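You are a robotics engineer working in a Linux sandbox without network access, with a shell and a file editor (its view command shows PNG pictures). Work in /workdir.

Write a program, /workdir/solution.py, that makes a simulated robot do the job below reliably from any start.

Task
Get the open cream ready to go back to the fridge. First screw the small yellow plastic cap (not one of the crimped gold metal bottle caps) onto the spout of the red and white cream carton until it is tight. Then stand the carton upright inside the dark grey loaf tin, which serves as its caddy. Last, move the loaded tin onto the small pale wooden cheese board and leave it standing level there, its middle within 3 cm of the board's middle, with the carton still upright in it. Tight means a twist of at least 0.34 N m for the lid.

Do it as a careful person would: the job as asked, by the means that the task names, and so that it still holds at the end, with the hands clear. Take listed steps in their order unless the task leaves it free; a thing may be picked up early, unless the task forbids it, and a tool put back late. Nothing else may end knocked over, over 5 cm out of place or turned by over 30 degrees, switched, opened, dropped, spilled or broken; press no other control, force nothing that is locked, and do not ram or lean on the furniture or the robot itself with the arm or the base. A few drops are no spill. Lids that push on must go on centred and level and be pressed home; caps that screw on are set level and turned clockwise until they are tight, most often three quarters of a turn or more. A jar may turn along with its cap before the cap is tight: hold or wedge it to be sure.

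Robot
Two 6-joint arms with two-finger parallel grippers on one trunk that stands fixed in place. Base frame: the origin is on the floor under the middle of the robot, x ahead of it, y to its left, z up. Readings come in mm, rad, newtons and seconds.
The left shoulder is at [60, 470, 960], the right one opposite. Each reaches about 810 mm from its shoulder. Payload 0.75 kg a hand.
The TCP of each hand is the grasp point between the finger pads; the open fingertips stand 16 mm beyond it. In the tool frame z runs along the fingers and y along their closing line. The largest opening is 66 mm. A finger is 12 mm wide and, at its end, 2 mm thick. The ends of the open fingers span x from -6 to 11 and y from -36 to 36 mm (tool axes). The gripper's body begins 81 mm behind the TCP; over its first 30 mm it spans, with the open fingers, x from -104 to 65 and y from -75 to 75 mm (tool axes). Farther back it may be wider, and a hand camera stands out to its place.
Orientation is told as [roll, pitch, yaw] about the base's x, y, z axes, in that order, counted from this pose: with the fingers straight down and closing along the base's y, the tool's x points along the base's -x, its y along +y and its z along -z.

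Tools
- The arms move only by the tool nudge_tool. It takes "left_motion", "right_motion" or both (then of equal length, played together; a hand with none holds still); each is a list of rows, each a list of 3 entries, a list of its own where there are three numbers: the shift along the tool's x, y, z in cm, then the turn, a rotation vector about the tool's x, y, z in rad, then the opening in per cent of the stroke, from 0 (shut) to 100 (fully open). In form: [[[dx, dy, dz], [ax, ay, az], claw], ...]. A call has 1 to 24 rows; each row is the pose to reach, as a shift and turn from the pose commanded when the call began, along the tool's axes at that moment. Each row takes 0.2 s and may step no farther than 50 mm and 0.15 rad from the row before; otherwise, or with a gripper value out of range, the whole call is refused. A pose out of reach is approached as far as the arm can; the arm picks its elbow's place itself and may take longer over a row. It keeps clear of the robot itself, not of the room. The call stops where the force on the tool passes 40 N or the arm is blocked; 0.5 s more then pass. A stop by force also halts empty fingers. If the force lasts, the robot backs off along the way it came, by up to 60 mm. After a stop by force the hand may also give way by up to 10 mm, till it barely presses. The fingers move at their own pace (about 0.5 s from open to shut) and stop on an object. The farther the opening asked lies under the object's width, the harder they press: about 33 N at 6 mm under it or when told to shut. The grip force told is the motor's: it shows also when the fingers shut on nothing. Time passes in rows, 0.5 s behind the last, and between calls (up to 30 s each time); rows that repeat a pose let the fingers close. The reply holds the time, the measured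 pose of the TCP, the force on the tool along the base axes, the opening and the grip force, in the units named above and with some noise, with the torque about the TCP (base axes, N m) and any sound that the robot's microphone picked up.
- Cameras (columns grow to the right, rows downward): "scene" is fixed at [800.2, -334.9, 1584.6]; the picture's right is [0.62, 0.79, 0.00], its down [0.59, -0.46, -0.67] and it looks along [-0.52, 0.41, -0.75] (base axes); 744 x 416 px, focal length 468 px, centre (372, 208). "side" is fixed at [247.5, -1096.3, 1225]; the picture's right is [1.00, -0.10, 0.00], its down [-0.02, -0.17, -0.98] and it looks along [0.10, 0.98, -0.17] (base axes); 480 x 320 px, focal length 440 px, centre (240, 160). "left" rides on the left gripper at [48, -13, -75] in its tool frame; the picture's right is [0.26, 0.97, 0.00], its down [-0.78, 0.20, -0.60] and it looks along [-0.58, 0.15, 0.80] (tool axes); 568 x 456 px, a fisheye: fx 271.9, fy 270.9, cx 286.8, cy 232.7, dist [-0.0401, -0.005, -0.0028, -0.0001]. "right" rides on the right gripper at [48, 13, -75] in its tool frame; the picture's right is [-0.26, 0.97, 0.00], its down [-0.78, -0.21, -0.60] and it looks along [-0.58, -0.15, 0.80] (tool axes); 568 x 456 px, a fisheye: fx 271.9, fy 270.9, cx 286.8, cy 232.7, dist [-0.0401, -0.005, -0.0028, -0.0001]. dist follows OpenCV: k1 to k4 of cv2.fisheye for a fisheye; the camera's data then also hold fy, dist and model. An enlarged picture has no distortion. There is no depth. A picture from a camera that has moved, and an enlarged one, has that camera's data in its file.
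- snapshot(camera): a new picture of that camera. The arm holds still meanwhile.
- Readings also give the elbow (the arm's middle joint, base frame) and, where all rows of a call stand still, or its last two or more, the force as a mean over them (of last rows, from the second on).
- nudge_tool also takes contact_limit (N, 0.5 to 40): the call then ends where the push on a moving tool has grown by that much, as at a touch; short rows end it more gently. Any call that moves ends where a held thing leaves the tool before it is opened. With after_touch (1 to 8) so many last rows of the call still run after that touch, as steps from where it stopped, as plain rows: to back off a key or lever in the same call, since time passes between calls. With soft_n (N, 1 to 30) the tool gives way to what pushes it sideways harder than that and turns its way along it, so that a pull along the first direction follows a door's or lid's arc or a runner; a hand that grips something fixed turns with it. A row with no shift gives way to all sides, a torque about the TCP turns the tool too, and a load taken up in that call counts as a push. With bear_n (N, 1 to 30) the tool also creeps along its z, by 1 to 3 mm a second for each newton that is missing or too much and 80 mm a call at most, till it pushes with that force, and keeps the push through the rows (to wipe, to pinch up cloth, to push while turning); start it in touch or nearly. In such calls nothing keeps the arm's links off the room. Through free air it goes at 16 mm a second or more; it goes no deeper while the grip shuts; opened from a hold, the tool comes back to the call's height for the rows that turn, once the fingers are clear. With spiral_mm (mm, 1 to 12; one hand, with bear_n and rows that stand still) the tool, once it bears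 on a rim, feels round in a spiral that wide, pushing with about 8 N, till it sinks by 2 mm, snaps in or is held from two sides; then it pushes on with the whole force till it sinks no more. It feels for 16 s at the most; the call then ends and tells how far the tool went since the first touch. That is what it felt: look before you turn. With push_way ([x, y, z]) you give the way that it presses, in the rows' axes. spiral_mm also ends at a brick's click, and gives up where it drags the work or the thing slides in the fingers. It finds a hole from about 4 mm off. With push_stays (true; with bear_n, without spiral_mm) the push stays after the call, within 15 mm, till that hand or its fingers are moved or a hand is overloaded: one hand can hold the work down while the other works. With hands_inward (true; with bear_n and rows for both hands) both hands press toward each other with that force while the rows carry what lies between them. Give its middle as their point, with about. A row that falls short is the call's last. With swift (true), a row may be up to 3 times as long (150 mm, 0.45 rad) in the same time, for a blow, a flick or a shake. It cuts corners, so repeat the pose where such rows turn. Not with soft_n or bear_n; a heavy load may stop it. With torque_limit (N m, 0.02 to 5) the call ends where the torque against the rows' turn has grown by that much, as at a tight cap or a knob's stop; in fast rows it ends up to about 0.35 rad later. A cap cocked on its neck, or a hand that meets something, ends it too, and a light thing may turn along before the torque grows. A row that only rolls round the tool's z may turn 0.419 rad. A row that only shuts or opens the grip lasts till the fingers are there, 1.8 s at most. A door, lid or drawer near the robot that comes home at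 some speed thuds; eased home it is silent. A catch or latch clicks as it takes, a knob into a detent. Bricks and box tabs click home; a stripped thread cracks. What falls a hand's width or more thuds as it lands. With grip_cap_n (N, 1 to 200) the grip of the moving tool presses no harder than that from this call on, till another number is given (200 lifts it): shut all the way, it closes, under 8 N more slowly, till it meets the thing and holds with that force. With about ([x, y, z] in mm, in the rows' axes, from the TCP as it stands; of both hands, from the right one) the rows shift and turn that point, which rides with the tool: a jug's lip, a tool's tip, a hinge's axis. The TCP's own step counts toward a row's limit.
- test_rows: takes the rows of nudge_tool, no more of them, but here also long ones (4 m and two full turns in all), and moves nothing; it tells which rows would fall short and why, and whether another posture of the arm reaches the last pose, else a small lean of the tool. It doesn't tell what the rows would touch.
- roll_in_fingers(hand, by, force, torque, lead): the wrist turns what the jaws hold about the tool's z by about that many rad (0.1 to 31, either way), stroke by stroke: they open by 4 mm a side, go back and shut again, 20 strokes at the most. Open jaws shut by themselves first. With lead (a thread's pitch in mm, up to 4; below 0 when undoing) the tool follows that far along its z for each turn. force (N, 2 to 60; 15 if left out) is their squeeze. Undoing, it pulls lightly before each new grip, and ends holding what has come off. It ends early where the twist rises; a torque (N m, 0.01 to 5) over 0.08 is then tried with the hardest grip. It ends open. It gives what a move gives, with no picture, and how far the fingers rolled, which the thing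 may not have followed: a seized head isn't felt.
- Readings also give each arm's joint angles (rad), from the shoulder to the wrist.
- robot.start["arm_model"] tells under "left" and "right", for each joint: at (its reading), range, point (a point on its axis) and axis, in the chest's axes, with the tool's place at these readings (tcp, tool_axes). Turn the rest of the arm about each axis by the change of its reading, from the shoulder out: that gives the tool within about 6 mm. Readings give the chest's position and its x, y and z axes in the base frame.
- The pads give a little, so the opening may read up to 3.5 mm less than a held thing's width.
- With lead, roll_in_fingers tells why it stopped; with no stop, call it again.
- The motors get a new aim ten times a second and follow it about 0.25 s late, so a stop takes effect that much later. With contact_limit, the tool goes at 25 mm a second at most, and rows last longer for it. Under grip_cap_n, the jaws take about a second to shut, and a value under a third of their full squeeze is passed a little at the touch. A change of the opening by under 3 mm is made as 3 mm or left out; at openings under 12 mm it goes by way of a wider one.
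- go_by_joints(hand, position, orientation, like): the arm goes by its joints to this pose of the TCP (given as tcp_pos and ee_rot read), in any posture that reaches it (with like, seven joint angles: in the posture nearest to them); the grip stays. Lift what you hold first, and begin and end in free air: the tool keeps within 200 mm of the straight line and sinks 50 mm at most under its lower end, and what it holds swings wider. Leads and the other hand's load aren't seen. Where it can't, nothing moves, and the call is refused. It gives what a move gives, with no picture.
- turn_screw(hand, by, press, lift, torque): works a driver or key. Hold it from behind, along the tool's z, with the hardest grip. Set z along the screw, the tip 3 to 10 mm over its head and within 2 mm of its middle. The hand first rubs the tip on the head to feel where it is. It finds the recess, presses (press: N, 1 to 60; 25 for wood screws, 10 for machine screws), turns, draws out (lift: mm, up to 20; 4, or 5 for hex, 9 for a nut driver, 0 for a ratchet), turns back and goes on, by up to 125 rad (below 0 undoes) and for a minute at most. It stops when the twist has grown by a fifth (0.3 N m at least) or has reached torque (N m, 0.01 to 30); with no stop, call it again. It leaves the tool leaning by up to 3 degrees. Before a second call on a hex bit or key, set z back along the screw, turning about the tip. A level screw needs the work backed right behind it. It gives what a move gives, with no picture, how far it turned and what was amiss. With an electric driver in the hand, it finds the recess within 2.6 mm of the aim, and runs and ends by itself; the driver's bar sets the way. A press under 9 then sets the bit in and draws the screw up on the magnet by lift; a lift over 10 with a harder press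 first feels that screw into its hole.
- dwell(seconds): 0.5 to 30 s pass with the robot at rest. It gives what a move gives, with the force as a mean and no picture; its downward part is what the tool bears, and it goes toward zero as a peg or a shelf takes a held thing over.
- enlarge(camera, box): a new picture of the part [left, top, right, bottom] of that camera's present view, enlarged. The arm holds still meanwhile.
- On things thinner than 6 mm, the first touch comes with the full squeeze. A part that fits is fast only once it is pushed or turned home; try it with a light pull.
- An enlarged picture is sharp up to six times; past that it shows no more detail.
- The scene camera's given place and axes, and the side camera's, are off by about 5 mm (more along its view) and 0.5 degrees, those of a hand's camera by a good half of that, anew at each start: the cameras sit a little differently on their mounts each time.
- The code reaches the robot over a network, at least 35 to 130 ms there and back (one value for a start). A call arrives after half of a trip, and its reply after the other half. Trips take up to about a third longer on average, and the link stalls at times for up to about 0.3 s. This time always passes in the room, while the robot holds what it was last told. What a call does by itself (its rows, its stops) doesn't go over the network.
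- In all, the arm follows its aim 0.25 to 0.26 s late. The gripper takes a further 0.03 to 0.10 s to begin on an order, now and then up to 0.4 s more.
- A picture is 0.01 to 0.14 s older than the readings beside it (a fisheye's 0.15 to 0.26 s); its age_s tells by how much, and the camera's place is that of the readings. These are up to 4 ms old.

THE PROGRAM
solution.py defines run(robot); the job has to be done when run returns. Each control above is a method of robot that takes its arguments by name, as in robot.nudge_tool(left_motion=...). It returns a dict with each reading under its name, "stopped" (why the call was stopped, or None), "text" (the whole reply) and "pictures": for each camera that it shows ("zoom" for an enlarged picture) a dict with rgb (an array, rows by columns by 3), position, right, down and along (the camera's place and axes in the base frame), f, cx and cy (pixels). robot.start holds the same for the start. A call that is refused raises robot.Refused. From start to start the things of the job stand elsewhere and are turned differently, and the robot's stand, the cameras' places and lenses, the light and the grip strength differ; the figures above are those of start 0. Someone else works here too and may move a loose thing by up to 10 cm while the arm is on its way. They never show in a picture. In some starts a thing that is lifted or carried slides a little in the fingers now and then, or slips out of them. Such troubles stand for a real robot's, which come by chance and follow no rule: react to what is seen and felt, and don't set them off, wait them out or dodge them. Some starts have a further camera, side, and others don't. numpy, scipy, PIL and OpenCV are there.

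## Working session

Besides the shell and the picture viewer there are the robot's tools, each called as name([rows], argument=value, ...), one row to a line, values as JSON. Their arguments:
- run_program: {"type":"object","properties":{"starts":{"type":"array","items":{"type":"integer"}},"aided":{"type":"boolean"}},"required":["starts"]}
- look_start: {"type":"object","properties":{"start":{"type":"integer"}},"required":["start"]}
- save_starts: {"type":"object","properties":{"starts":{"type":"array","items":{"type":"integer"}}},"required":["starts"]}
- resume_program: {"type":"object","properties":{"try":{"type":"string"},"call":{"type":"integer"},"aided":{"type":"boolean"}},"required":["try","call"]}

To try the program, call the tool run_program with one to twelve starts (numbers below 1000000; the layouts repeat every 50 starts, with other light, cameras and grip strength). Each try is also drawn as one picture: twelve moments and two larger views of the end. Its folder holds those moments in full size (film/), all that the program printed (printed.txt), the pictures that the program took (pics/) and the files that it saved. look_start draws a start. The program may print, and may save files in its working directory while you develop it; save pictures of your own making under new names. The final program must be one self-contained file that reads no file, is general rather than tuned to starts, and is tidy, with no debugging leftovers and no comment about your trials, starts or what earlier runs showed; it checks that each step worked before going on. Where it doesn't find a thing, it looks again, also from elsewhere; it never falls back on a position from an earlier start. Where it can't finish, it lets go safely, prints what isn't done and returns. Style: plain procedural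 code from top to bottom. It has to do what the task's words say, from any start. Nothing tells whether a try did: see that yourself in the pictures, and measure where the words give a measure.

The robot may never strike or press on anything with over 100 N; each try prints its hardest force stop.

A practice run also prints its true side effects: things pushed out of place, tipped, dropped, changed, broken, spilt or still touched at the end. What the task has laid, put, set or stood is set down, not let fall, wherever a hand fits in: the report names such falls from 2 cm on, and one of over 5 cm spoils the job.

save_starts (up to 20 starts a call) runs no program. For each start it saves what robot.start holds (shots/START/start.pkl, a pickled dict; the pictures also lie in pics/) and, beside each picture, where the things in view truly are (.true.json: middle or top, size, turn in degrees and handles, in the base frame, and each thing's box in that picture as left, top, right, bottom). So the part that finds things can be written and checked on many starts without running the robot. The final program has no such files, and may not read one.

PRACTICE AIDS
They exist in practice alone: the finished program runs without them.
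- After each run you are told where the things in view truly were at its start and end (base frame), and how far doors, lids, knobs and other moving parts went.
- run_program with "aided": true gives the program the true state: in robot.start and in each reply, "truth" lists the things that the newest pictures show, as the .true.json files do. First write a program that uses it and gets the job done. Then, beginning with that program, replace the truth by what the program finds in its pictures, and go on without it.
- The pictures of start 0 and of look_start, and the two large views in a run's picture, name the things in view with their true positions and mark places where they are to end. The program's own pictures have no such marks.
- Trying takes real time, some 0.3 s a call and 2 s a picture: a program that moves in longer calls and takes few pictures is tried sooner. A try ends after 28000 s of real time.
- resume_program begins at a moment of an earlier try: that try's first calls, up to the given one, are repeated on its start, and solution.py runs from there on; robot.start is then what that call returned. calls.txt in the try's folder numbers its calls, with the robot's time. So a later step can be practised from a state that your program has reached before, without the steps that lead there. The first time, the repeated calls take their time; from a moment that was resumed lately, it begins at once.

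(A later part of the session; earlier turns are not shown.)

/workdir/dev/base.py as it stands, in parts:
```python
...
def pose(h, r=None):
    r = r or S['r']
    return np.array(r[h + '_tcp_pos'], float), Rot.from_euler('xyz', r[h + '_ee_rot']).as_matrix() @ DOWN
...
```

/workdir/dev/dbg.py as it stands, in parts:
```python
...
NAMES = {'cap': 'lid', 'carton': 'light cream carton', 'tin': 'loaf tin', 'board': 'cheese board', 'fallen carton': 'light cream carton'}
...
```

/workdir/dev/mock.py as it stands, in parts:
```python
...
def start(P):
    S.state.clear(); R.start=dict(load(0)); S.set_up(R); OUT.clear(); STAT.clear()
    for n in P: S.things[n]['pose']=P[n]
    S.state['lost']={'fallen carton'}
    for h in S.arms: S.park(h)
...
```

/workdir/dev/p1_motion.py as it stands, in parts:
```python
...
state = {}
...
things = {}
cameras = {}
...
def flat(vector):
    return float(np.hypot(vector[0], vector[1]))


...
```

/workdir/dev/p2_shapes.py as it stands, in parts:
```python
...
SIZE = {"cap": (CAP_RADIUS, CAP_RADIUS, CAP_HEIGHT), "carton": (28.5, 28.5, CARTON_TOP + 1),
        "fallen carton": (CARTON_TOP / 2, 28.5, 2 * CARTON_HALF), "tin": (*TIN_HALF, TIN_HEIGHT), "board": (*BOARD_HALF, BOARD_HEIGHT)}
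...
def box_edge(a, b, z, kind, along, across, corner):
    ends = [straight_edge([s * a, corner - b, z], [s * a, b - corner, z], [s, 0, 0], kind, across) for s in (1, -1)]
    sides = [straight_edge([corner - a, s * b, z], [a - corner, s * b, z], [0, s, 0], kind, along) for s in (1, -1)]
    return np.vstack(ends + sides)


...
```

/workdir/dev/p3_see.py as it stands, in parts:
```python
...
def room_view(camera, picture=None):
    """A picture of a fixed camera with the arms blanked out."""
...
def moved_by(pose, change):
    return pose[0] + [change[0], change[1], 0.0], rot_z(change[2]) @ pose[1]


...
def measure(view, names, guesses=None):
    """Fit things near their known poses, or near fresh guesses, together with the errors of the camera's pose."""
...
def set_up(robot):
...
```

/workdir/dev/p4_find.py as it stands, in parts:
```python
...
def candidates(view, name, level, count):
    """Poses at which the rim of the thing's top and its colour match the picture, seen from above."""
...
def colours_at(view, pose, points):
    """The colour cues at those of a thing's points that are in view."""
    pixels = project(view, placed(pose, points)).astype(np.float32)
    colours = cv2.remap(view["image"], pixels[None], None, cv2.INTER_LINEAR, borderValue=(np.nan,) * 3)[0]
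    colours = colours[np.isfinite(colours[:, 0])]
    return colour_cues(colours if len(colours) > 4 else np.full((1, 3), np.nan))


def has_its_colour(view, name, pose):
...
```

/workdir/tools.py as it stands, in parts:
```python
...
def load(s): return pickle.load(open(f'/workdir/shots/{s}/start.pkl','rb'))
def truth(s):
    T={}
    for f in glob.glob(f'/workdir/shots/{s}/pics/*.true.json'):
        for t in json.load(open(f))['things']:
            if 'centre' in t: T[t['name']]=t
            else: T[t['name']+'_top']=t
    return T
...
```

View /workdir/v/a.jpg

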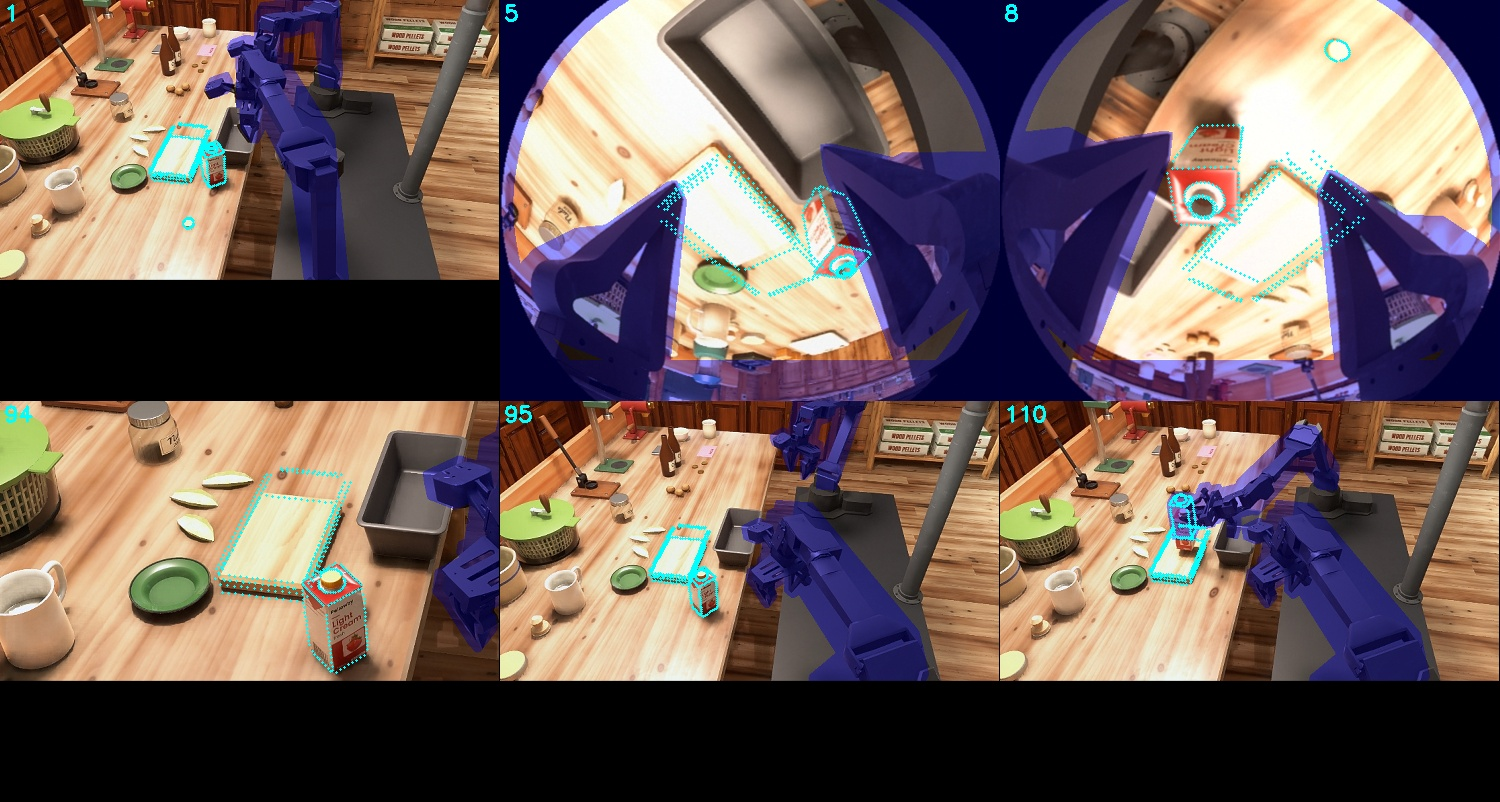

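```bash
cd /workdir; ls shots | sort -n | tr '\n' ' '; ls runs | cut -c1-3 | sort | uniq -c | tr '\n' ' '; du -sh runs shots; df -h /workdir /tmp | tail -2; free -g; cat dev/mock.py | head -70; cat dev/lg.py
```

```text
0 1 2 3 4 5 6 7 8 9 10 11 12 13 14 15 16 17 18 19       1 002       1 003       4 004       1 005       1 006       1 007       1 008       1 009       1 010       1 011       1 012       1 013       1 014       1 015       1 016       3 017       1 018       1 019       3 020       1 021       1 022      12 023       1 024       1 025      12 026       1 027       1 028       1 029      12 030       1 031       1 032      12 033      12 034       1 035      12 036 2.4G	runs
87M	shots
/dev/vda        252G  4.1G   78G   5% /
/dev/vda        252G  4.1G   78G   5% /
               total        used        free      shared  buff/cache   available
Mem:               3           0           3           0           0           3
Swap:              0           0           0
"kinematic dry run of the planner on random layouts"
import sys; sys.path.insert(0,'/workdir'); sys.path.insert(0,'/workdir/dev')
import numpy as np, time, solution as S
from scipy.spatial.transform import Rotation
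from tools import load, truth
np.set_printoptions(precision=0,suppress=True,linewidth=200)
class R: start=load(0); Refused=type('Refused',(Exception,),{}); last={}; n=0
S.calibrate_mount=lambda *a:None
OUT=[]
def setq(h,q):
    p,M=S.forward(h,q); r=S.state['reply']; r[h+'_tcp_pos']=p; r[h+'_ee_rot']=Rotation.from_matrix(M@S.DOWN).as_euler('xyz')
def move(hand,*poses,pace=35.,width=None,**k):
    path=S.plan(hand,S.hand_pose(hand),poses,pace) or S.plan(hand,S.hand_pose(hand),poses,pace,0.15)
    if path is None: raise S.Trouble(f'the {hand} hand cannot reach {np.round(poses[-1][0])}')
    setq(hand,path[-1])
    if width is not None: S.state['reply'][hand+'_opening']=width
    if S.arms[hand]['load']=='tin': STAT.setdefault("lift",path[-1][1]); STAT["q1"]=max(STAT.get('q1',-9),path[-1][1]); STAT['q2']=min(STAT.get('q2',9),path[-1][2]); STAT['h']=hand[0]
def grip(hand,width,**k):
    n=S.arms[hand]['load']; S.state['reply'][hand+'_opening']={'cap':25,'carton':54,'tin':4,'fallen carton':54}[n] if width==0 else width
    if width==0: OUT.append(f'{hand[0]}:{n}')
def screw_on():
    spout=S.things['carton']['pose'][0]+S.SPOUT_TOP*S.UP; M=S.screwing_pose(spout,S.FIRST_ROLL)
    S.travel('left',(spout+45*S.UP-22*M[:,0],M)); S.go('left',(spout+15*S.UP,M)); q=S.read_joints('left'); q[5]=2.0; setq('left',q); S.leave_cap_on(); S.state['cap']='tight'
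_chosen=S.chosen
def chosen(o,what):
    if o[0]<0.45: OUT.append(f'[{what} {o[0]:.2f}]')
    return _chosen(o,what)
STAT={}
def patch():
    S.move=move; S.grip=grip; S.look=lambda *a:[]; S.measure_load=lambda v:True; S.hand_view=lambda h:None; S.sink=lambda *a:None
    S.show=S.tell=S.say=lambda *a:None; S.screw_on=screw_on; S.chosen=chosen
def layout(seed):
    g=np.random.default_rng(seed)
    while True:
        b=np.array([525 if g.random()<.6 else g.uniform(494,575),g.uniform(-140,40)]); cap=b+[-105,260]
        t=np.array([b[0]-g.uniform(143,180),g.uniform(-257,116)]); c=np.array([g.uniform(335,545),g.uniform(20,310)])
        P={'board':(b,90),'cap':(cap,0),'tin':(t,90),'carton':(c,g.uniform(0,360))}
        if g.random()<.4:
            n=g.choice(['tin','tin','carton','cap','board']); a=g.uniform(0,7); P[n]=(P[n][0]+g.uniform(40,100)*np.array([np.cos(a),np.sin(a)]),P[n][1]+g.uniform(-15,15))
        P={n:(np.array([*p,860.]),S.rot_z(np.radians(a))) for n,(p,a) in P.items()}
        if min(p[0][0] for p in P.values())>330 and all(S.room(S.placed(P[n],S.thing_points(n)),S.without(P,n))>(12 if n in('cap','carton') else 5) for n in P): return P
def start(P):
    S.state.clear(); R.start=dict(load(0)); S.set_up(R); OUT.clear(); STAT.clear()
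    for n in P: S.things[n]['pose']=P[n]
    S.state['lost']={'fallen carton'}
    for h in S.arms: S.park(h)
def finish():
    try:
        for k in range(14):
            if S.next_step(): return True
        OUT.append('LOOP')
    except S.Trouble as e: OUT.append('TROUBLE '+str(e))
if __name__=='__main__':
    patch(); bad=0; seeds=range(int(sys.argv[1]),int(sys.argv[2])) if len(sys.argv)>2 else [int(x) for x in sys.argv[1].split(',')]
    for seed in seeds:
        P=layout(seed); t0=time.time(); start(P); ok=finish(); bad+=not ok
        if not ok or '[' in ' '.join(OUT) or len(OUT)>6 or STAT["lift"]>0.56:
            print(seed,*[f'{n} {P[n][0][:2]}' for n in P],'%.0f'%(np.degrees(S.yaw_of(P['carton']))%90),' '.join(OUT),STAT and '%s lift %.0f q1 %.0f q2 %.0f'%(STAT["h"],np.degrees(STAT["lift"]),np.degrees(STAT['q1']),np.degrees(STAT['q2'])),'%.0fs'%(time.time()-t0),flush=True)
    print('bad',bad,'of',len(seeds))
import sys,glob,os; sys.path.insert(0,'/workdir')
from tools import *
def rundir(n=None):
    if n is None: return max(glob.glob('/workdir/runs/*'),key=lambda d:os.path.getmtime(d+'/printed.txt') if os.path.exists(d+'/printed.txt') else 0)
    return sorted(glob.glob(f'/workdir/runs/{n}*'))[0]
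def getlog(n=None):
    L=pickle.load(open(rundir(n)+'/log.pkl','rb'))
    for e in L:
        for p in e['r']['pictures'].values(): p['rgb']=cv2.imdecode(p['rgb'],1)
    return L
```

```bash
cd /workdir; cat dev/p1_motion.py
```

```text
from itertools import product

import cv2
import numpy as np
from scipy.linalg import block_diag
from scipy.spatial.transform import Rotation

# Lengths are in mm and angles in rad. A pose is a pair (position, rotation matrix) in the base frame.
UP = np.array([0.0, 0.0, 1.0])
DOWN = np.diag([-1.0, 1.0, -1.0])
ORIGIN = (np.zeros(3), np.eye(3))
TABLE = 860.0
TIP = 16.0
STROKE = 66.0
SHOULDER = {"left": np.array([60.0, 470.0, 960.0]), "right": np.array([60.0, -470.0, 960.0])}
JOINT_LOW = np.array([-3.0, -1.7, 0.42, -2.9, 0.15, -2.98])
JOINT_HIGH = np.array([3.0, 1.17, 3.0, 2.9, 2.15, 2.98])
JOINT_PLAY = np.array([4, 18, 7, 5, 5, 4]) * 1e-3
JOINT_STIFFNESS = np.array([43, 265, 227, 10.4, 37, 10.4]) * 1e3
JOINT_SAG = np.array([0, 9, 0, 0, 2, 0]) * 1e-3
WRIST = np.array([0, 0, 0, 1, 1, 0])

state = {}
arms = {}
things = {}
cameras = {}


class Trouble(Exception):
    """A step did not work out."""


# ---------------------------------------------------------------- geometry

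def rot_z(angle):
    c, s = np.cos(angle), np.sin(angle)
    return np.array([[c, -s, 0], [s, c, 0], [0, 0, 1.0]])


def rot_y(angle):
    c, s = np.cos(angle), np.sin(angle)
    return np.array([[c, 0, s], [0, 1.0, 0], [-s, 0, c]])


def rot_about(vector):
    return cv2.Rodrigues(np.asarray(vector, float))[0]


def rot_vector(R):
    return Rotation.from_matrix(R).as_rotvec()


def wrap(angle, period=2 * np.pi):
    return (angle + period / 2) % period - period / 2


def flat(vector):
    return float(np.hypot(vector[0], vector[1]))


def at_height(p, z):
    return np.array([p[0], p[1], z], float)


def compose(outer, inner):
    return outer[0] + outer[1] @ inner[0], outer[1] @ inner[1]


def relative(frame, pose):
    return frame[1].T @ (pose[0] - frame[0]), frame[1].T @ pose[1]


def placed(pose, points):
    return points @ pose[1].T + pose[0]


def shifted(pose, shift):
    return pose[0] + shift, pose[1]


def yaw_of(pose):
    return np.arctan2(pose[1][1, 0], pose[1][0, 0])


def bearing(hand, p):
    return np.arctan2(p[1] - SHOULDER[hand][1], p[0] - SHOULDER[hand][0])


def pointing(heading, lean=0.0, roll=0.0):
    """Fingers down, leaning toward a heading, then rolled about their own direction."""
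    return rot_z(heading) @ rot_y(-lean) @ DOWN @ rot_z(roll)


def forward(hand, q):
    waist = rot_z(q[0])
    forearm = waist @ rot_y(q[1] + q[2])
    R = forearm @ rot_z(q[3]) @ rot_y(q[4]) @ rot_z(q[5])
    return SHOULDER[hand] + waist @ rot_y(q[1]) @ [60, 0, 300] + 300 * forearm[:, 2] + 200 * R[:, 2], R


def inverse(hand, p, R):
    wrist = p - 200 * R[:, 2] - SHOULDER[hand]
    upper, crook = np.hypot(60, 300), np.arctan2(60, 300)
    bend = np.arccos(np.clip((wrist @ wrist - upper ** 2 - 300 ** 2) / (600 * upper), -1, 1))
    waist = np.arctan2(wrist[1], wrist[0])
    lift = np.arctan2(flat(wrist), wrist[2]) - np.arctan2(300 * np.sin(bend), upper + 300 * np.cos(bend))
    W = (rot_z(waist) @ rot_y(lift + bend)).T @ R
    return np.array([waist, lift - crook, bend + crook, np.arctan2(W[1, 2], W[0, 2]),
                     np.arccos(np.clip(W[2, 2], -1, 1)), np.arctan2(W[2, 1], -W[2, 0])])


def true_pose(hand, q, offsets=None):
    """The hand's real pose at joint readings q: the joints' zero points and the arm's foot are off."""
    offsets = arms[hand]["offsets"] if offsets is None else offsets
    p, R = forward(hand, q + offsets[:6])
    return p + offsets[6:], R


def joints_for(hand, p, R):
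    """The joint readings at which the hand really has this pose."""
    offsets = arms[hand]["offsets"]
    return inverse(hand, p - offsets[6:], R) - offsets[:6]


def slack(q):
    """How far the joints are from their limits and from a straight wrist."""
    return float(min(np.min(q - JOINT_LOW), np.min(JOINT_HIGH - q)))


# ---------------------------------------------------------------- readings

def reading(hand, name):
    return np.array(state["reply"][f"{hand}_{name}"], float)


def read_pose(hand):
    return reading(hand, "tcp_pos"), Rotation.from_euler("xyz", reading(hand, "ee_rot")).as_matrix() @ DOWN


def read_joints(hand):
    return inverse(hand, *read_pose(hand))


def hand_pose(hand):
    return true_pose(hand, read_joints(hand))


def opening(hand):
    return float(reading(hand, "opening"))


# ---------------------------------------------------------------- motion

def nudge(hand, rows, **options):
    """Play rows of (shift in mm, turn) with the hand's present grip order; tell why they stopped."""
    motion = [[[float(v) / 10 for v in shift], [float(v) for v in turn], arms[hand]["claw"]] for shift, turn in rows]
    state["reply"] = state["robot"].nudge_tool(**{f"{hand}_motion": motion}, **options)
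    if state["reply"]["stopped"]:
        reset_aim(hand, read_joints(hand))
    return state["reply"]["stopped"]


def resting_aim(hand, q, weight):
    """The aim that holds the joints at q against the arm's own weight and a load's, in N."""
    return q - JOINT_SAG + weight * jacobian(hand, q)[2] / JOINT_STIFFNESS


def reset_aim(hand, aim):
    """Start afresh from an aim that is only roughly known."""
    arms[hand].update(aim=aim, doubt=(3 * JOINT_PLAY) ** 2, way=np.zeros(6))


def grip(hand, width, **options):
    arms[hand]["claw"] = float(np.clip(100 * width / STROKE, 0, 100))
    nudge(hand, [(np.zeros(3), np.zeros(3))], **options)
    return opening(hand)


def leg(hand, start, end, pace, leeway):
    """Joint readings along a straight leg, turning whichever way the wrist allows; None if there is none.

    Joints that would pass their limits by less than the leeway stay at them."""
    (p0, R0), (p1, R1) = start, end
    quat = Rotation.from_matrix(R1 @ R0.T).as_quat()
    twist = wrap(2 * np.arctan2(quat[2], quat[3]))
    swing = rot_vector(rot_z(-twist) @ R1 @ R0.T)
    q0 = joints_for(hand, p0, R0)
    for turn in (twist, twist - 2 * np.pi * np.sign(twist)):
        rows = max(np.linalg.norm(p1 - p0) / pace, np.hypot(turn, np.linalg.norm(swing)) / min(0.125, pace / 200))
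        count = int(np.ceil(rows)) + 1
        speed = np.minimum(1.0, 0.5 * np.minimum(np.arange(count), np.arange(count)[::-1]) + 0.5)
        path = np.array([joints_for(hand, p0 + t * (p1 - p0), rot_z(t * turn) @ rot_about(t * swing) @ R0)
                         for t in np.cumsum(speed) / speed.sum()])
        if slack(path) > min(0.0, slack(q0) - 0.02) - leeway and np.abs(np.diff(np.vstack([q0, path]), axis=0)).max() < 0.9:
            return list(np.clip(path, np.minimum(JOINT_LOW, q0), np.maximum(JOINT_HIGH, q0)))
    return None


def plan(hand, start, poses, pace, leeway=0.0):
    path = []
    for end in poses:
        part = leg(hand, start, end, pace, leeway)
        if part is None:
            return None
        path += part
        start = end
    return path


def play(hand, aims, **options):
    """Command the joints through these aims, in as many calls as it takes."""
    arm = arms[hand]
    steps, last = [], arm["aim"]
    for q in aims:
        for count in range(1, 30):
            part = [last + (q - last) * k / count for k in range(count + 1)]
            poses = [forward(hand, a) for a in part]
            if all(np.linalg.norm(a[0] - b[0]) < 49 and np.linalg.norm(rot_vector(a[1].T @ b[1])) < 0.147
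                   for a, b in zip(poses, poses[1:])):
                break
        steps += part[1:]
        last = q
    while steps:
        p0, R0 = forward(hand, arm["aim"])
        count = 1
        while count < min(24, len(steps)) and np.linalg.norm(rot_vector(R0.T @ forward(hand, steps[count])[1])) < 2.8:
            count += 1
        part, steps = steps[:count], steps[count:]
        poses = [forward(hand, q) for q in part]
        arm["aim"] = part[-1]
        stopped = nudge(hand, [(R0.T @ (p - p0), rot_vector(R0.T @ R)) for p, R in poses], **options)
        if stopped:
            return stopped
        p, R = read_pose(hand)
        if np.linalg.norm(p - poses[-1][0]) > 60 or np.linalg.norm(rot_vector(R.T @ poses[-1][1])) > 0.25:
            reset_aim(hand, read_joints(hand))
            return "the arm did not follow"
    return None


def move(hand, *poses, pace=35.0, width=None, weight=None, free=True, ease=True):
    """Go through real poses on straight legs, changing over to bear a new weight (N) on the way.

    Each joint's aim leads by its friction and is eased at the end. In free air, what is missed corrects later aims."""
    arm = arms[hand]
    path = plan(hand, hand_pose(hand), poses, pace) or plan(hand, hand_pose(hand), poses, pace, 0.15)
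    if path is None:
        raise Trouble(f"the {hand} hand cannot reach {np.round(poses[-1][0])}")
    if width is not None:
        arm["claw"] = float(np.clip(100 * width / STROKE, 0, 100))
    first = last = read_joints(hand)
    weights = np.linspace(arm["weight"], arm["weight"] if weight is None else weight, len(path) + 1)[1:]
    way, aims = arm["way"], []
    for q, borne in zip(path, weights):
        moving = np.abs(q - last) > 1e-3
        way, last = np.where(moving, np.sign(q - last), way), np.where(moving, q, last)
        aims.append(resting_aim(hand, q, borne) + way * JOINT_PLAY)
    arm["way"], arm["weight"] = 0 * way if ease else way, weights[-1]
    stopped = play(hand, aims + [aims[-1], aims[-1] + (arm["way"] - way) * JOINT_PLAY])
    if free and not stopped:
        noise = (0.6 * JOINT_PLAY) ** 2 * np.where(np.abs(path[-1] - first) > JOINT_PLAY, 0.2, 1.0)
        arm["doubt"] = arm["doubt"] + 0.002 ** 2
        gain = arm["doubt"] / (arm["doubt"] + noise)
        arm["aim"] = arm["aim"] + gain * (read_joints(hand) - path[-1])
        arm["doubt"] = arm["doubt"] * (1 - gain)
    return stopped


def twist(hand, angle, step=0.14, **options):
    """Roll the wrist alone; positive is clockwise for fingers that point down."""
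    count = int(np.ceil(abs(angle) / step))
    return play(hand, [arms[hand]["aim"] + np.eye(6)[5] * angle * min(k + 1, count) / count for k in range(count + 2)], **options)


def jacobian(hand, q):
    return np.column_stack([(forward(hand, q + 1e-4 * e)[0] - forward(hand, q)[0]) / 1e-4 for e in np.eye(6)])


def sink(hand, depth):
    """Lower the aim by the shoulder alone; what the hand cannot follow presses with about 1 N a millimetre."""
    arm, shoulder = arms[hand], np.eye(6)[1]
    start = arm["aim"] + (1 - arm["way"]) * JOINT_PLAY * shoulder
    arm["way"] = np.maximum(arm["way"], 2 * shoulder - 1)
    change, rows = shoulder * depth / flat(hand_pose(hand)[0] - SHOULDER[hand]), int(abs(depth) / 2) + 1
    return play(hand, [start + change * min(k + 1, rows) / rows for k in range(rows + 1)])


def wrist_aim(hand, shift):
    """The aim, without any lead for friction, at which the wrist alone shifts the TCP sideways by so much."""
    change = np.linalg.solve(jacobian(hand, read_joints(hand))[:2, 3:5], shift[:2])
    return arms[hand]["aim"] - arms[hand]["way"] * JOINT_PLAY * WRIST + np.pad(change, (3, 1))


def line_up(hand, shift):
    """Shift the TCP sideways by the wrist alone, always coming from the same side so that its friction repeats."""
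    p = hand_pose(hand)[0] + shift
    for _ in range(2):
        if flat(p - hand_pose(hand)[0]) > 0.8:
            goal = wrist_aim(hand, p - hand_pose(hand)[0])
            arms[hand]["way"] = np.where(WRIST, 1.0, arms[hand]["way"])
            play(hand, [goal + lead * JOINT_PLAY * WRIST for lead in (-2.2, -2.2, -2.2, -0.2, 0.4, 1.0, 1.0)])
            say('    line up', (hand_pose(hand)[0] - p) @ rot_z(bearing(hand, p)))


def feel_about(hand, shift, size):
    """Lead the wrist through a figure of eight, this many rad wide each way, around a place so far aside."""
    middle = wrist_aim(hand, shift)
    arms[hand]["way"] = np.where(WRIST, 0.0, arms[hand]["way"])
    play(hand, [middle + size * np.pad([np.sin(t), 0.35 * np.sin(2 * t)], (3, 1)) for t in np.linspace(0, 2 * np.pi, 13)] + [middle])
```

save_starts(starts=[200,201,202,203,204,205,206,207,208,209,210,211,212,213,214,215,216,217,218,219])

```text
shots/200: start.pkl, pics/000_scene.true.json, pics/000_right.true.json, pics/000_left.true.json, pics/000_side.true.json
shots/201: start.pkl, pics/000_scene.true.json, pics/000_right.true.json, pics/000_left.true.json, pics/000_side.true.json
shots/202: start.pkl, pics/000_scene.true.json, pics/000_right.true.json, pics/000_left.true.json, pics/000_side.true.json
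shots/203: start.pkl, pics/000_scene.true.json, pics/000_right.true.json, pics/000_left.true.json, pics/000_side.true.json
shots/204: start.pkl, pics/000_scene.true.json, pics/000_right.true.json, pics/000_left.true.json, pics/000_side.true.json
shots/205: start.pkl, pics/000_scene.true.json, pics/000_right.true.json, pics/000_left.true.json, pics/000_side.true.json
shots/206: start.pkl, pics/000_scene.true.json, pics/000_right.true.json, pics/000_left.true.json, pics/000_side.true.json
shots/207: start.pkl, pics/000_scene.true.json, pics/000_right.true.json, pics/000_left.true.json, pics/000_side.true.json
shots/208: start.pkl, pics/000_scene.true.json, pics/000_right.true.json, pics/000_left.true.json, pics/000_side.true.json
shots/209: start.pkl, pics/000_scene.true.json, pics/000_right.true.json, pics/000_left.true.json, pics/000_side.true.json
shots/210: start.pkl, pics/000_scene.true.json, pics/000_right.true.json, pics/000_left.true.json, pics/000_side.true.json
shots/211: start.pkl, pics/000_scene.true.json, pics/000_right.true.json, pics/000_left.true.json, pics/000_side.true.json
shots/212: start.pkl, pics/000_scene.true.json, pics/000_right.true.json, pics/000_left.true.json, pics/000_side.true.json
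shots/213: start.pkl, pics/000_scene.true.json, pics/000_right.true.json, pics/000_left.true.json, pics/000_side.true.json
shots/214: start.pkl, pics/000_scene.true.json, pics/000_right.true.json, pics/000_left.true.json, pics/000_side.true.json
shots/215: start.pkl, pics/000_scene.true.json, pics/000_right.true.json, pics/000_left.true.json, pics/000_side.true.json
shots/216: start.pkl, pics/000_scene.true.json, pics/000_right.true.json, pics/000_left.true.json, pics/000_side.true.json
shots/217: start.pkl, pics/000_scene.true.json, pics/000_right.true.json, pics/000_left.true.json, pics/000_side.true.json
shots/218: start.pkl, pics/000_scene.true.json, pics/000_right.true.json, pics/000_left.true.json, pics/000_side.true.json
shots/219: start.pkl, pics/000_scene.true.json, pics/000_right.true.json, pics/000_left.true.json, pics/000_side.true.json
```

save_starts(starts=[250,251,252,253,254,255,256,257,258,259,260,261,262,263,264,265,266,267,268,269])

```text
shots/250: start.pkl, pics/000_scene.true.json, pics/000_right.true.json, pics/000_left.true.json, pics/000_side.true.json
shots/251: start.pkl, pics/000_scene.true.json, pics/000_right.true.json, pics/000_left.true.json, pics/000_side.true.json
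shots/252: start.pkl, pics/000_scene.true.json, pics/000_right.true.json, pics/000_left.true.json, pics/000_side.true.json
shots/253: start.pkl, pics/000_scene.true.json, pics/000_right.true.json, pics/000_left.true.json, pics/000_side.true.json
shots/254: start.pkl, pics/000_scene.true.json, pics/000_right.true.json, pics/000_left.true.json, pics/000_side.true.json
shots/255: start.pkl, pics/000_scene.true.json, pics/000_right.true.json, pics/000_left.true.json, pics/000_side.true.json
shots/256: start.pkl, pics/000_scene.true.json, pics/000_right.true.json, pics/000_left.true.json, pics/000_side.true.json
shots/257: start.pkl, pics/000_scene.true.json, pics/000_right.true.json, pics/000_left.true.json, pics/000_side.true.json
shots/258: start.pkl, pics/000_scene.true.json, pics/000_right.true.json, pics/000_left.true.json, pics/000_side.true.json
shots/259: start.pkl, pics/000_scene.true.json, pics/000_right.true.json, pics/000_left.true.json, pics/000_side.true.json
shots/260: start.pkl, pics/000_scene.true.json, pics/000_right.true.json, pics/000_left.true.json, pics/000_side.true.json
shots/261: start.pkl, pics/000_scene.true.json, pics/000_right.true.json, pics/000_left.true.json, pics/000_side.true.json
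shots/262: start.pkl, pics/000_scene.true.json, pics/000_right.true.json, pics/000_left.true.json, pics/000_side.true.json
shots/263: start.pkl, pics/000_scene.true.json, pics/000_right.true.json, pics/000_left.true.json, pics/000_side.true.json
shots/264: start.pkl, pics/000_scene.true.json, pics/000_right.true.json, pics/000_left.true.json, pics/000_side.true.json
shots/265: start.pkl, pics/000_scene.true.json, pics/000_right.true.json, pics/000_left.true.json, pics/000_side.true.json
shots/266: start.pkl, pics/000_scene.true.json, pics/000_right.true.json, pics/000_left.true.json, pics/000_side.true.json
shots/267: start.pkl, pics/000_scene.true.json, pics/000_right.true.json, pics/000_left.true.json, pics/000_side.true.json
shots/268: start.pkl, pics/000_scene.true.json, pics/000_right.true.json, pics/000_left.true.json, pics/000_side.true.json
shots/269: start.pkl, pics/000_scene.true.json, pics/000_right.true.json, pics/000_left.true.json, pics/000_side.true.json
```

save_starts(starts=[300,301,302,303,304,305,306,307,308,309,310,311,312,313,314,315,316,317,318,319])

```text
shots/300: start.pkl, pics/000_scene.true.json, pics/000_right.true.json, pics/000_left.true.json, pics/000_side.true.json
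shots/301: start.pkl, pics/000_scene.true.json, pics/000_right.true.json, pics/000_left.true.json, pics/000_side.true.json
shots/302: start.pkl, pics/000_scene.true.json, pics/000_right.true.json, pics/000_left.true.json, pics/000_side.true.json
shots/303: start.pkl, pics/000_scene.true.json, pics/000_right.true.json, pics/000_left.true.json, pics/000_side.true.json
shots/304: start.pkl, pics/000_scene.true.json, pics/000_right.true.json, pics/000_left.true.json, pics/000_side.true.json
shots/305: start.pkl, pics/000_scene.true.json, pics/000_right.true.json, pics/000_left.true.json, pics/000_side.true.json
shots/306: start.pkl, pics/000_scene.true.json, pics/000_right.true.json, pics/000_left.true.json, pics/000_side.true.json
shots/307: start.pkl, pics/000_scene.true.json, pics/000_right.true.json, pics/000_left.true.json, pics/000_side.true.json
shots/308: start.pkl, pics/000_scene.true.json, pics/000_right.true.json, pics/000_left.true.json, pics/000_side.true.json
shots/309: start.pkl, pics/000_scene.true.json, pics/000_right.true.json, pics/000_left.true.json, pics/000_side.true.json
shots/310: start.pkl, pics/000_scene.true.json, pics/000_right.true.json, pics/000_left.true.json, pics/000_side.true.json
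shots/311: start.pkl, pics/000_scene.true.json, pics/000_right.true.json, pics/000_left.true.json, pics/000_side.true.json
shots/312: start.pkl, pics/000_scene.true.json, pics/000_right.true.json, pics/000_left.true.json, pics/000_side.true.json
shots/313: start.pkl, pics/000_scene.true.json, pics/000_right.true.json, pics/000_left.true.json, pics/000_side.true.json
shots/314: start.pkl, pics/000_scene.true.json, pics/000_right.true.json, pics/000_left.true.json, pics/000_side.true.json
shots/315: start.pkl, pics/000_scene.true.json, pics/000_right.true.json, pics/000_left.true.json, pics/000_side.true.json
shots/316: start.pkl, pics/000_scene.true.json, pics/000_right.true.json, pics/000_left.true.json, pics/000_side.true.json
shots/317: start.pkl, pics/000_scene.true.json, pics/000_right.true.json, pics/000_left.true.json, pics/000_side.true.json
shots/318: start.pkl, pics/000_scene.true.json, pics/000_right.true.json, pics/000_left.true.json, pics/000_side.true.json
shots/319: start.pkl, pics/000_scene.true.json, pics/000_right.true.json, pics/000_left.true.json, pics/000_side.true.json
```

save_starts(starts=[350,351,352,353,354,355,356,357,358,359,360,361,362,363,364,365,366,367,368,369])

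```text
shots/350: start.pkl, pics/000_scene.true.json, pics/000_right.true.json, pics/000_left.true.json, pics/000_side.true.json
shots/351: start.pkl, pics/000_scene.true.json, pics/000_right.true.json, pics/000_left.true.json, pics/000_side.true.json
shots/352: start.pkl, pics/000_scene.true.json, pics/000_right.true.json, pics/000_left.true.json, pics/000_side.true.json
shots/353: start.pkl, pics/000_scene.true.json, pics/000_right.true.json, pics/000_left.true.json, pics/000_side.true.json
shots/354: start.pkl, pics/000_scene.true.json, pics/000_right.true.json, pics/000_left.true.json, pics/000_side.true.json
shots/355: start.pkl, pics/000_scene.true.json, pics/000_right.true.json, pics/000_left.true.json, pics/000_side.true.json
shots/356: start.pkl, pics/000_scene.true.json, pics/000_right.true.json, pics/000_left.true.json, pics/000_side.true.json
shots/357: start.pkl, pics/000_scene.true.json, pics/000_right.true.json, pics/000_left.true.json, pics/000_side.true.json
shots/358: start.pkl, pics/000_scene.true.json, pics/000_right.true.json, pics/000_left.true.json, pics/000_side.true.json
shots/359: start.pkl, pics/000_scene.true.json, pics/000_right.true.json, pics/000_left.true.json, pics/000_side.true.json
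shots/360: start.pkl, pics/000_scene.true.json, pics/000_right.true.json, pics/000_left.true.json, pics/000_side.true.json
shots/361: start.pkl, pics/000_scene.true.json, pics/000_right.true.json, pics/000_left.true.json, pics/000_side.true.json
shots/362: start.pkl, pics/000_scene.true.json, pics/000_right.true.json, pics/000_left.true.json, pics/000_side.true.json
shots/363: start.pkl, pics/000_scene.true.json, pics/000_right.true.json, pics/000_left.true.json, pics/000_side.true.json
shots/364: start.pkl, pics/000_scene.true.json, pics/000_right.true.json, pics/000_left.true.json, pics/000_side.true.json
shots/365: start.pkl, pics/000_scene.true.json, pics/000_right.true.json, pics/000_left.true.json, pics/000_side.true.json
shots/366: start.pkl, pics/000_scene.true.json, pics/000_right.true.json, pics/000_left.true.json, pics/000_side.true.json
shots/367: start.pkl, pics/000_scene.true.json, pics/000_right.true.json, pics/000_left.true.json, pics/000_side.true.json
shots/368: start.pkl, pics/000_scene.true.json, pics/000_right.true.json, pics/000_left.true.json, pics/000_side.true.json
shots/369: start.pkl, pics/000_scene.true.json, pics/000_right.true.json, pics/000_left.true.json, pics/000_side.true.json
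```

```bash
cd /workdir; cat tools.py; ls shots/200 shots/200/pics
```

```text
import pickle, json, numpy as np, glob
def load(s): return pickle.load(open(f'/workdir/shots/{s}/start.pkl','rb'))
def truth(s):
    T={}
    for f in glob.glob(f'/workdir/shots/{s}/pics/*.true.json'):
        for t in json.load(open(f))['things']:
            if 'centre' in t: T[t['name']]=t
            else: T[t['name']+'_top']=t
    return T
import cv2
def sheet(ims,cols,name,labels=None,scale=1.0):
    h=max(i.shape[0] for i in ims); w=max(i.shape[1] for i in ims)
    rows=(len(ims)+cols-1)//cols
    S=np.zeros((rows*h,cols*w,3),np.uint8)
    for k,i in enumerate(ims):
        if i.ndim==2: i=np.dstack([i]*3)
        r,c=divmod(k,cols); S[r*h:r*h+i.shape[0],c*w:c*w+i.shape[1]]=i
        if labels is not None: cv2.putText(S,str(labels[k]),(c*w+4,r*h+20),0,0.7,(0,255,255),2)
    if scale!=1: S=cv2.resize(S,None,fx=scale,fy=scale,interpolation=cv2.INTER_AREA if scale<1 else cv2.INTER_CUBIC)
    cv2.imwrite(f'/workdir/v/{name}.png' if '.' not in name else f'/workdir/v/{name}',S[...,::-1])
shots/200:
pics
start.pkl

shots/200/pics:
000_left.json
000_left.png
000_left.true.json
000_right.json
000_right.png
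000_right.true.json
000_scene.json
000_scene.png
000_scene.true.json
000_side.json
000_side.png
000_side.true.json
```

```bash
cd /workdir; cat > dev/mkset.py <<'EOF'
"collect pictures with the state before them"
import sys; sys.path.insert(0,'/workdir'); sys.path.insert(0,'/workdir/dev')
import pickle,glob,os,numpy as np
out=[]
for d in sorted(sum([glob.glob(f'runs/{a}*') for a in sys.argv[1:]],[])):
    try: L=pickle.load(open(d+'/log.pkl','rb'))
    except Exception: continue
    last=None; T={}
    for e in L:
        if 'left_opening' in e['r']: last={k:v for k,v in e['r'].items() if k not in('pictures','truth','text')}
        if e['name'] in('snapshot','enlarge') and e['n']<(60 if d.endswith('start19') else 110 if d.endswith('036_start112') else 230):
            out.append(dict(run=d[5:],n=e['n'],cam=e['kw']['camera'],zoom=e['name']=='enlarge',pic=e['r']['pictures']['zoom' if e['name']=='enlarge' else e['kw']['camera']],snap=e['snap'],reply=last,truth=e['r'].get('truth',[])))
pickle.dump(out,open('/tmp/set.pkl','wb')); print(len(out))
EOF
python3 dev/mkset.py 030 033 034 036; ls -la /tmp/set.pkl
cat > dev/t42.py <<'EOF'
"candidate database from start pictures"
import sys; sys.path.insert(0,'/workdir'); sys.path.insert(0,'/workdir/dev')
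import numpy as np, pickle, os, cv2, solution as S
from tools import *
S.say=lambda *a:None; S.accept=S._accept
def feats(v,name,pose):
    a,b,top=S.SIZE[name]; size=0.8 if name=='carton' else 0.55
    inner=S.colours_at(v,pose,S.box_edge(size*a,size*b,top,0,12,12,0)[:,:3])
    outer=S.colours_at(v,pose,S.box_edge(a+20,b+20,top,0,12,12,0)[:,:3])
    tab=S.colours_at(v,S.ORIGIN,np.array([[x,y,860.] for x in range(360,700,20) for y in range(-400,400,20)]))
    return {k+'_'+c:float(np.median(d[c])) for k,d in (('in',inner),('out',outer),('tab',tab)) for c in d}
def rows(v,tag,T):
    out=[]
    for name in ('tin','board','carton','cap'):
        t=T.get(name)
        for match,(p,R) in S.candidates(v,name,860.,4):
            if match<0.25: continue
            r=S.measure(v,[name],{name:(p,R)}); pose=S.moved_by((p,R),r['change'][S.things[name]['slots']])
            if r['score'][name]<0.25: continue
            out.append(dict(tag=tag,name=name,p=pose[0][:2],match=match,score=r['score'][name],col=bool(S.has_its_colour(v,name,(p,R))),err=S.flat(pose[0][:2]-t) if t is not None else None,**feats(v,name,(p,R))))
    return out
def one(s):
    class R: start=load(s); n=0; last={}
    S.state.clear(); S.cameras.clear(); S.set_up(R); T=truth(s)
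    T={n:np.array(T[S.NAMES[n]]['centre'][:2]) for n in ('tin','board','carton','cap') if S.NAMES[n] in T}
    return rows(S.room_view('scene',R.start['pictures']['scene']),('scene',s,0),T)
if __name__=='__main__':
    import multiprocessing as mp; cv2.setNumThreads(1)
    with mp.Pool(2) as p: R=sum(p.map(one,sorted(int(x) for x in os.listdir('shots')),2),[])
    pickle.dump(R,open('/tmp/cand_start.pkl','wb')); print(len(R))
EOF
time python3 dev/t42.py
```

```text
2011
-rw-r--r-- 1 agent agent 336001541 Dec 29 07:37 /tmp/set.pkl
1482
real	1m42.924s
user	3m21.618s
sys	0m1.251s
```

```bash
cd /workdir; cat > dev/t43.py <<'EOF'
import pickle,sys,numpy as np
np.set_printoptions(precision=2,suppress=True,linewidth=200)
R=sum([pickle.load(open(f,'rb')) for f in sys.argv[1:]],[])
FOUND={"cap": 0.55, "carton": 0.35, "tin": 0.5, "board": 0.48}
for name in FOUND:
  for cam in sorted({r['tag'][0] for r in R}):
    r=[x for x in R if x['name']==name and x['tag'][0]==cam]
    true=[x for x in r if x['err'] is not None and x['err']<32]; false=[x for x in r if x['err'] is None or x['err']>=32]
    print('==',name,cam,'true pics',len({x['tag'] for x in true}),'accepted',len({x['tag'] for x in true if x['col'] and x['score']>FOUND[name]}))
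    if not true: continue
    for k,f in (('score',lambda x:x['score']),('match',lambda x:x['match']),('dlight tab',lambda x:x['in_light']-x['tab_light']),('dlight out',lambda x:x['in_light']-x['out_light']),('dgrey tab',lambda x:x['in_grey']-x['tab_grey']),('dred tab',lambda x:x['in_red']-x['tab_red']),('dyel tab',lambda x:x['in_yellow']-x['tab_yellow']),('light',lambda x:x['in_light']),('grey',lambda x:x['in_grey']),('yellow',lambda x:x['in_yellow']),('red',lambda x:x['in_red'])):
        print('   ',k.ljust(11),np.nanpercentile([f(x) for x in true if x['score']>FOUND[name]-.05],[0,2,10,50,90,98,100]))
    bad=sorted([x for x in false if x['col'] and x['score']>FOUND[name]-0.06],key=lambda x:-x['score'])
    for x in bad[:8]: print('   FALSE',x['tag'][1:],x['p'].round(),x['err'] and round(x['err']),'m %.2f s %.2f dl %.2f dlo %.2f dg %.2f dr %.2f dy %.2f'%(x['match'],x['score'],x['in_light']-x['tab_light'],x['in_light']-x['out_light'],x['in_grey']-x['tab_grey'],x['in_red']-x['tab_red'],x['in_yellow']-x['tab_yellow']))
    print('   false over thr',sum(x['score']>FOUND[name] for x in bad))
EOF
python3 dev/t43.py /tmp/cand_start.pkl 2>/dev/null
```

```text
== cap scene true pics 86 accepted 76
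    score       [0.5  0.6  0.73 0.86 0.93 0.93 0.94]
    match       [0.46 0.53 0.58 0.84 0.88 0.9  0.9 ]
    dlight tab  [-0.14 -0.    0.05  0.13  0.17  0.2   0.2 ]
    dlight out  [-0.16  0.04  0.08  0.15  0.21  0.27  0.31]
    dgrey tab   [-0.51 -0.47 -0.32 -0.13  0.04  0.11  0.13]
    dred tab    [-0.24 -0.22 -0.2  -0.16 -0.09 -0.05  0.02]
    dyel tab    [0.19 0.2  0.25 0.46 0.64 0.68 0.7 ]
    light       [6.22 6.26 6.34 6.44 6.55 6.59 6.61]
    grey        [-1.   -0.98 -0.89 -0.67 -0.42 -0.3  -0.22]
    yellow      [0.21 0.25 0.29 0.49 0.66 0.71 0.71]
    red         [0.   0.   0.01 0.08 0.16 0.23 0.23]
   FALSE (17, 0) [431. 203.] None m 0.75 s 0.90 dl 0.17 dlo 0.06 dg 0.09 dr -0.18 dy 0.28
   FALSE (367, 0) [405. 203.] None m 0.79 s 0.89 dl 0.11 dlo 0.16 dg 0.10 dr -0.21 dy 0.30
   FALSE (217, 0) [405. 198.] None m 0.83 s 0.85 dl 0.13 dlo 0.15 dg -0.03 dr -0.19 dy 0.43
   FALSE (269, 0) [600. -63.] 246 m 0.57 s 0.60 dl 0.08 dlo 0.18 dg -0.07 dr -0.02 dy 0.14
   false over thr 4
== carton scene true pics 100 accepted 99
    score       [0.31 0.34 0.44 0.53 0.59 0.61 0.63]
    match       [0.26 0.29 0.36 0.82 0.9  0.92 0.94]
    dlight tab  [-0.78 -0.47 -0.44 -0.38 -0.24 -0.12  0.  ]
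    dlight out  [-0.46 -0.4  -0.37 -0.19  0.45  0.71  0.89]
    dgrey tab   [-0.97 -0.93 -0.88 -0.67 -0.4  -0.09 -0.02]
    dred tab    [0.07 0.19 0.49 0.77 0.95 1.   1.02]
    dyel tab    [-1.08 -1.08 -1.02 -0.83 -0.56 -0.2   0.04]
    light       [5.58 5.8  5.84 5.97 6.11 6.28 6.38]
    grey        [-1.6  -1.54 -1.42 -1.17 -0.86 -0.57 -0.4 ]
    yellow      [-1.09 -1.05 -0.99 -0.79 -0.47 -0.13  0.06]
    red         [0.29 0.42 0.69 1.   1.18 1.29 1.32]
   FALSE (6, 0) [518. -16.] 211 m 0.33 s 0.41 dl 0.09 dlo 0.01 dg -0.02 dr -0.01 dy 0.06
   FALSE (205, 0) [525.  55.] 186 m 0.36 s 0.39 dl -0.21 dlo -0.26 dg -0.23 dr 0.16 dy 0.02
   FALSE (6, 0) [ 522. -145.] 332 m 0.40 s 0.38 dl -0.28 dlo -0.41 dg -0.07 dr 0.07 dy 0.03
   FALSE (207, 0) [534.  57.] 225 m 0.32 s 0.36 dl 0.03 dlo 0.01 dg -0.14 dr 0.03 dy 0.09
   FALSE (218, 0) [510.  58.] 158 m 0.42 s 0.33 dl -0.19 dlo -0.24 dg -0.27 dr 0.15 dy 0.07
   FALSE (207, 0) [331. 222.] 60 m 0.42 s 0.33 dl -0.82 dlo 0.49 dg -0.36 dr 0.28 dy -0.28
   FALSE (219, 0) [ 488. -106.] 140 m 0.29 s 0.32 dl 0.10 dlo 0.07 dg -0.21 dr 0.05 dy 0.11
   FALSE (307, 0) [312. 200.] 45 m 0.38 s 0.32 dl -0.64 dlo 0.40 dg -0.46 dr 0.37 dy -0.32
   false over thr 4
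== tin scene true pics 99 accepted 99
    score       [0.46 0.52 0.58 0.68 0.8  0.84 0.84]
    match       [0.47 0.51 0.56 0.68 0.95 0.97 0.97]
    dlight tab  [-1.21 -0.9  -0.76 -0.64 -0.55 -0.48 -0.43]
    dlight out  [-1.11 -0.8  -0.48 -0.13  0.35  0.48  0.87]
    dgrey tab   [0.08 0.15 0.25 0.35 0.38 0.4  0.41]
    dred tab    [-0.18 -0.17 -0.17 -0.14 -0.07 -0.01  0.04]
    dyel tab    [-0.18 -0.13 -0.08 -0.05 -0.04 -0.03 -0.03]
    light       [5.18 5.37 5.53 5.68 5.84 5.95 6.08]
    grey        [-0.29 -0.28 -0.26 -0.17 -0.09 -0.05 -0.03]
    yellow      [-0.08 -0.07 -0.06 -0.02  0.01  0.03  0.04]
    red         [0.01 0.02 0.05 0.1  0.14 0.16 0.18]
   FALSE (209, 0) [380.  79.] 38 m 0.67 s 0.63 dl -0.66 dlo -0.06 dg 0.33 dr -0.14 dy -0.04
   FALSE (362, 0) [336. -86.] 38 m 0.61 s 0.62 dl -0.60 dlo -0.28 dg 0.25 dr -0.08 dy -0.08
   FALSE (13, 0) [ 347. -144.] 48 m 0.70 s 0.56 dl -0.69 dlo -0.52 dg 0.34 dr -0.13 dy -0.05
   FALSE (13, 0) [ 348. -146.] 46 m 0.62 s 0.56 dl -0.64 dlo -0.13 dg 0.33 dr -0.13 dy -0.05
   FALSE (1, 0) [ 333. -156.] 47 m 0.68 s 0.56 dl -0.67 dlo -0.09 dg 0.29 dr -0.10 dy -0.05
   FALSE (267, 0) [ 357. -200.] 33 m 0.56 s 0.53 dl -0.61 dlo 0.43 dg 0.41 dr -0.18 dy -0.06
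   FALSE (357, 0) [ 374. -125.] 32 m 0.57 s 0.51 dl -0.61 dlo -0.12 dg 0.26 dr -0.07 dy -0.09
   FALSE (357, 0) [ 374. -125.] 32 m 0.65 s 0.51 dl -0.62 dlo 0.04 dg 0.26 dr -0.07 dy -0.10
   false over thr 9
== board scene true pics 100 accepted 91
    score       [0.43 0.44 0.5  0.64 0.72 0.76 0.77]
    match       [0.35 0.44 0.48 0.66 0.92 0.94 0.96]
    dlight tab  [0.14 0.16 0.17 0.21 0.25 0.27 0.28]
    dlight out  [0.14 0.16 0.2  0.27 0.4  0.51 0.71]
    dgrey tab   [-0.01  0.01  0.07  0.16  0.27  0.31  0.34]
    dred tab    [-0.24 -0.22 -0.21 -0.16 -0.11 -0.07 -0.06]
    dyel tab    [-0.04  0.02  0.11  0.16  0.2   0.22  0.24]
    light       [6.39 6.42 6.46 6.54 6.62 6.65 6.67]
    grey        [-0.57 -0.54 -0.48 -0.34 -0.18 -0.09 -0.04]
    yellow      [0.04 0.09 0.14 0.19 0.23 0.26 0.27]
    red         [-0.03 -0.01  0.    0.07  0.16  0.18  0.21]
   FALSE (252, 0) [522. -17.] 36 m 0.47 s 0.62 dl 0.15 dlo 0.16 dg 0.22 dr -0.20 dy 0.17
   FALSE (318, 0) [503. -35.] 60 m 0.50 s 0.56 dl 0.24 dlo 0.27 dg 0.11 dr -0.14 dy 0.16
   FALSE (316, 0) [470.  35.] 55 m 0.56 s 0.54 dl 0.17 dlo 0.21 dg 0.01 dr -0.07 dy 0.14
   FALSE (5, 0) [546. -58.] 33 m 0.49 s 0.53 dl 0.19 dlo 0.25 dg 0.03 dr -0.09 dy 0.15
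   FALSE (367, 0) [482. -21.] 60 m 0.60 s 0.53 dl 0.16 dlo 0.19 dg 0.27 dr -0.21 dy 0.07
   FALSE (17, 0) [504. -25.] 42 m 0.61 s 0.52 dl 0.20 dlo 0.30 dg 0.13 dr -0.15 dy 0.18
   FALSE (306, 0) [593.   8.] 39 m 0.88 s 0.52 dl 0.17 dlo 0.18 dg 0.30 dr -0.11 dy -0.03
   FALSE (16, 0) [474.  35.] 51 m 0.55 s 0.52 dl 0.17 dlo 0.17 dg 0.09 dr -0.14 dy 0.19
   false over thr 17
```

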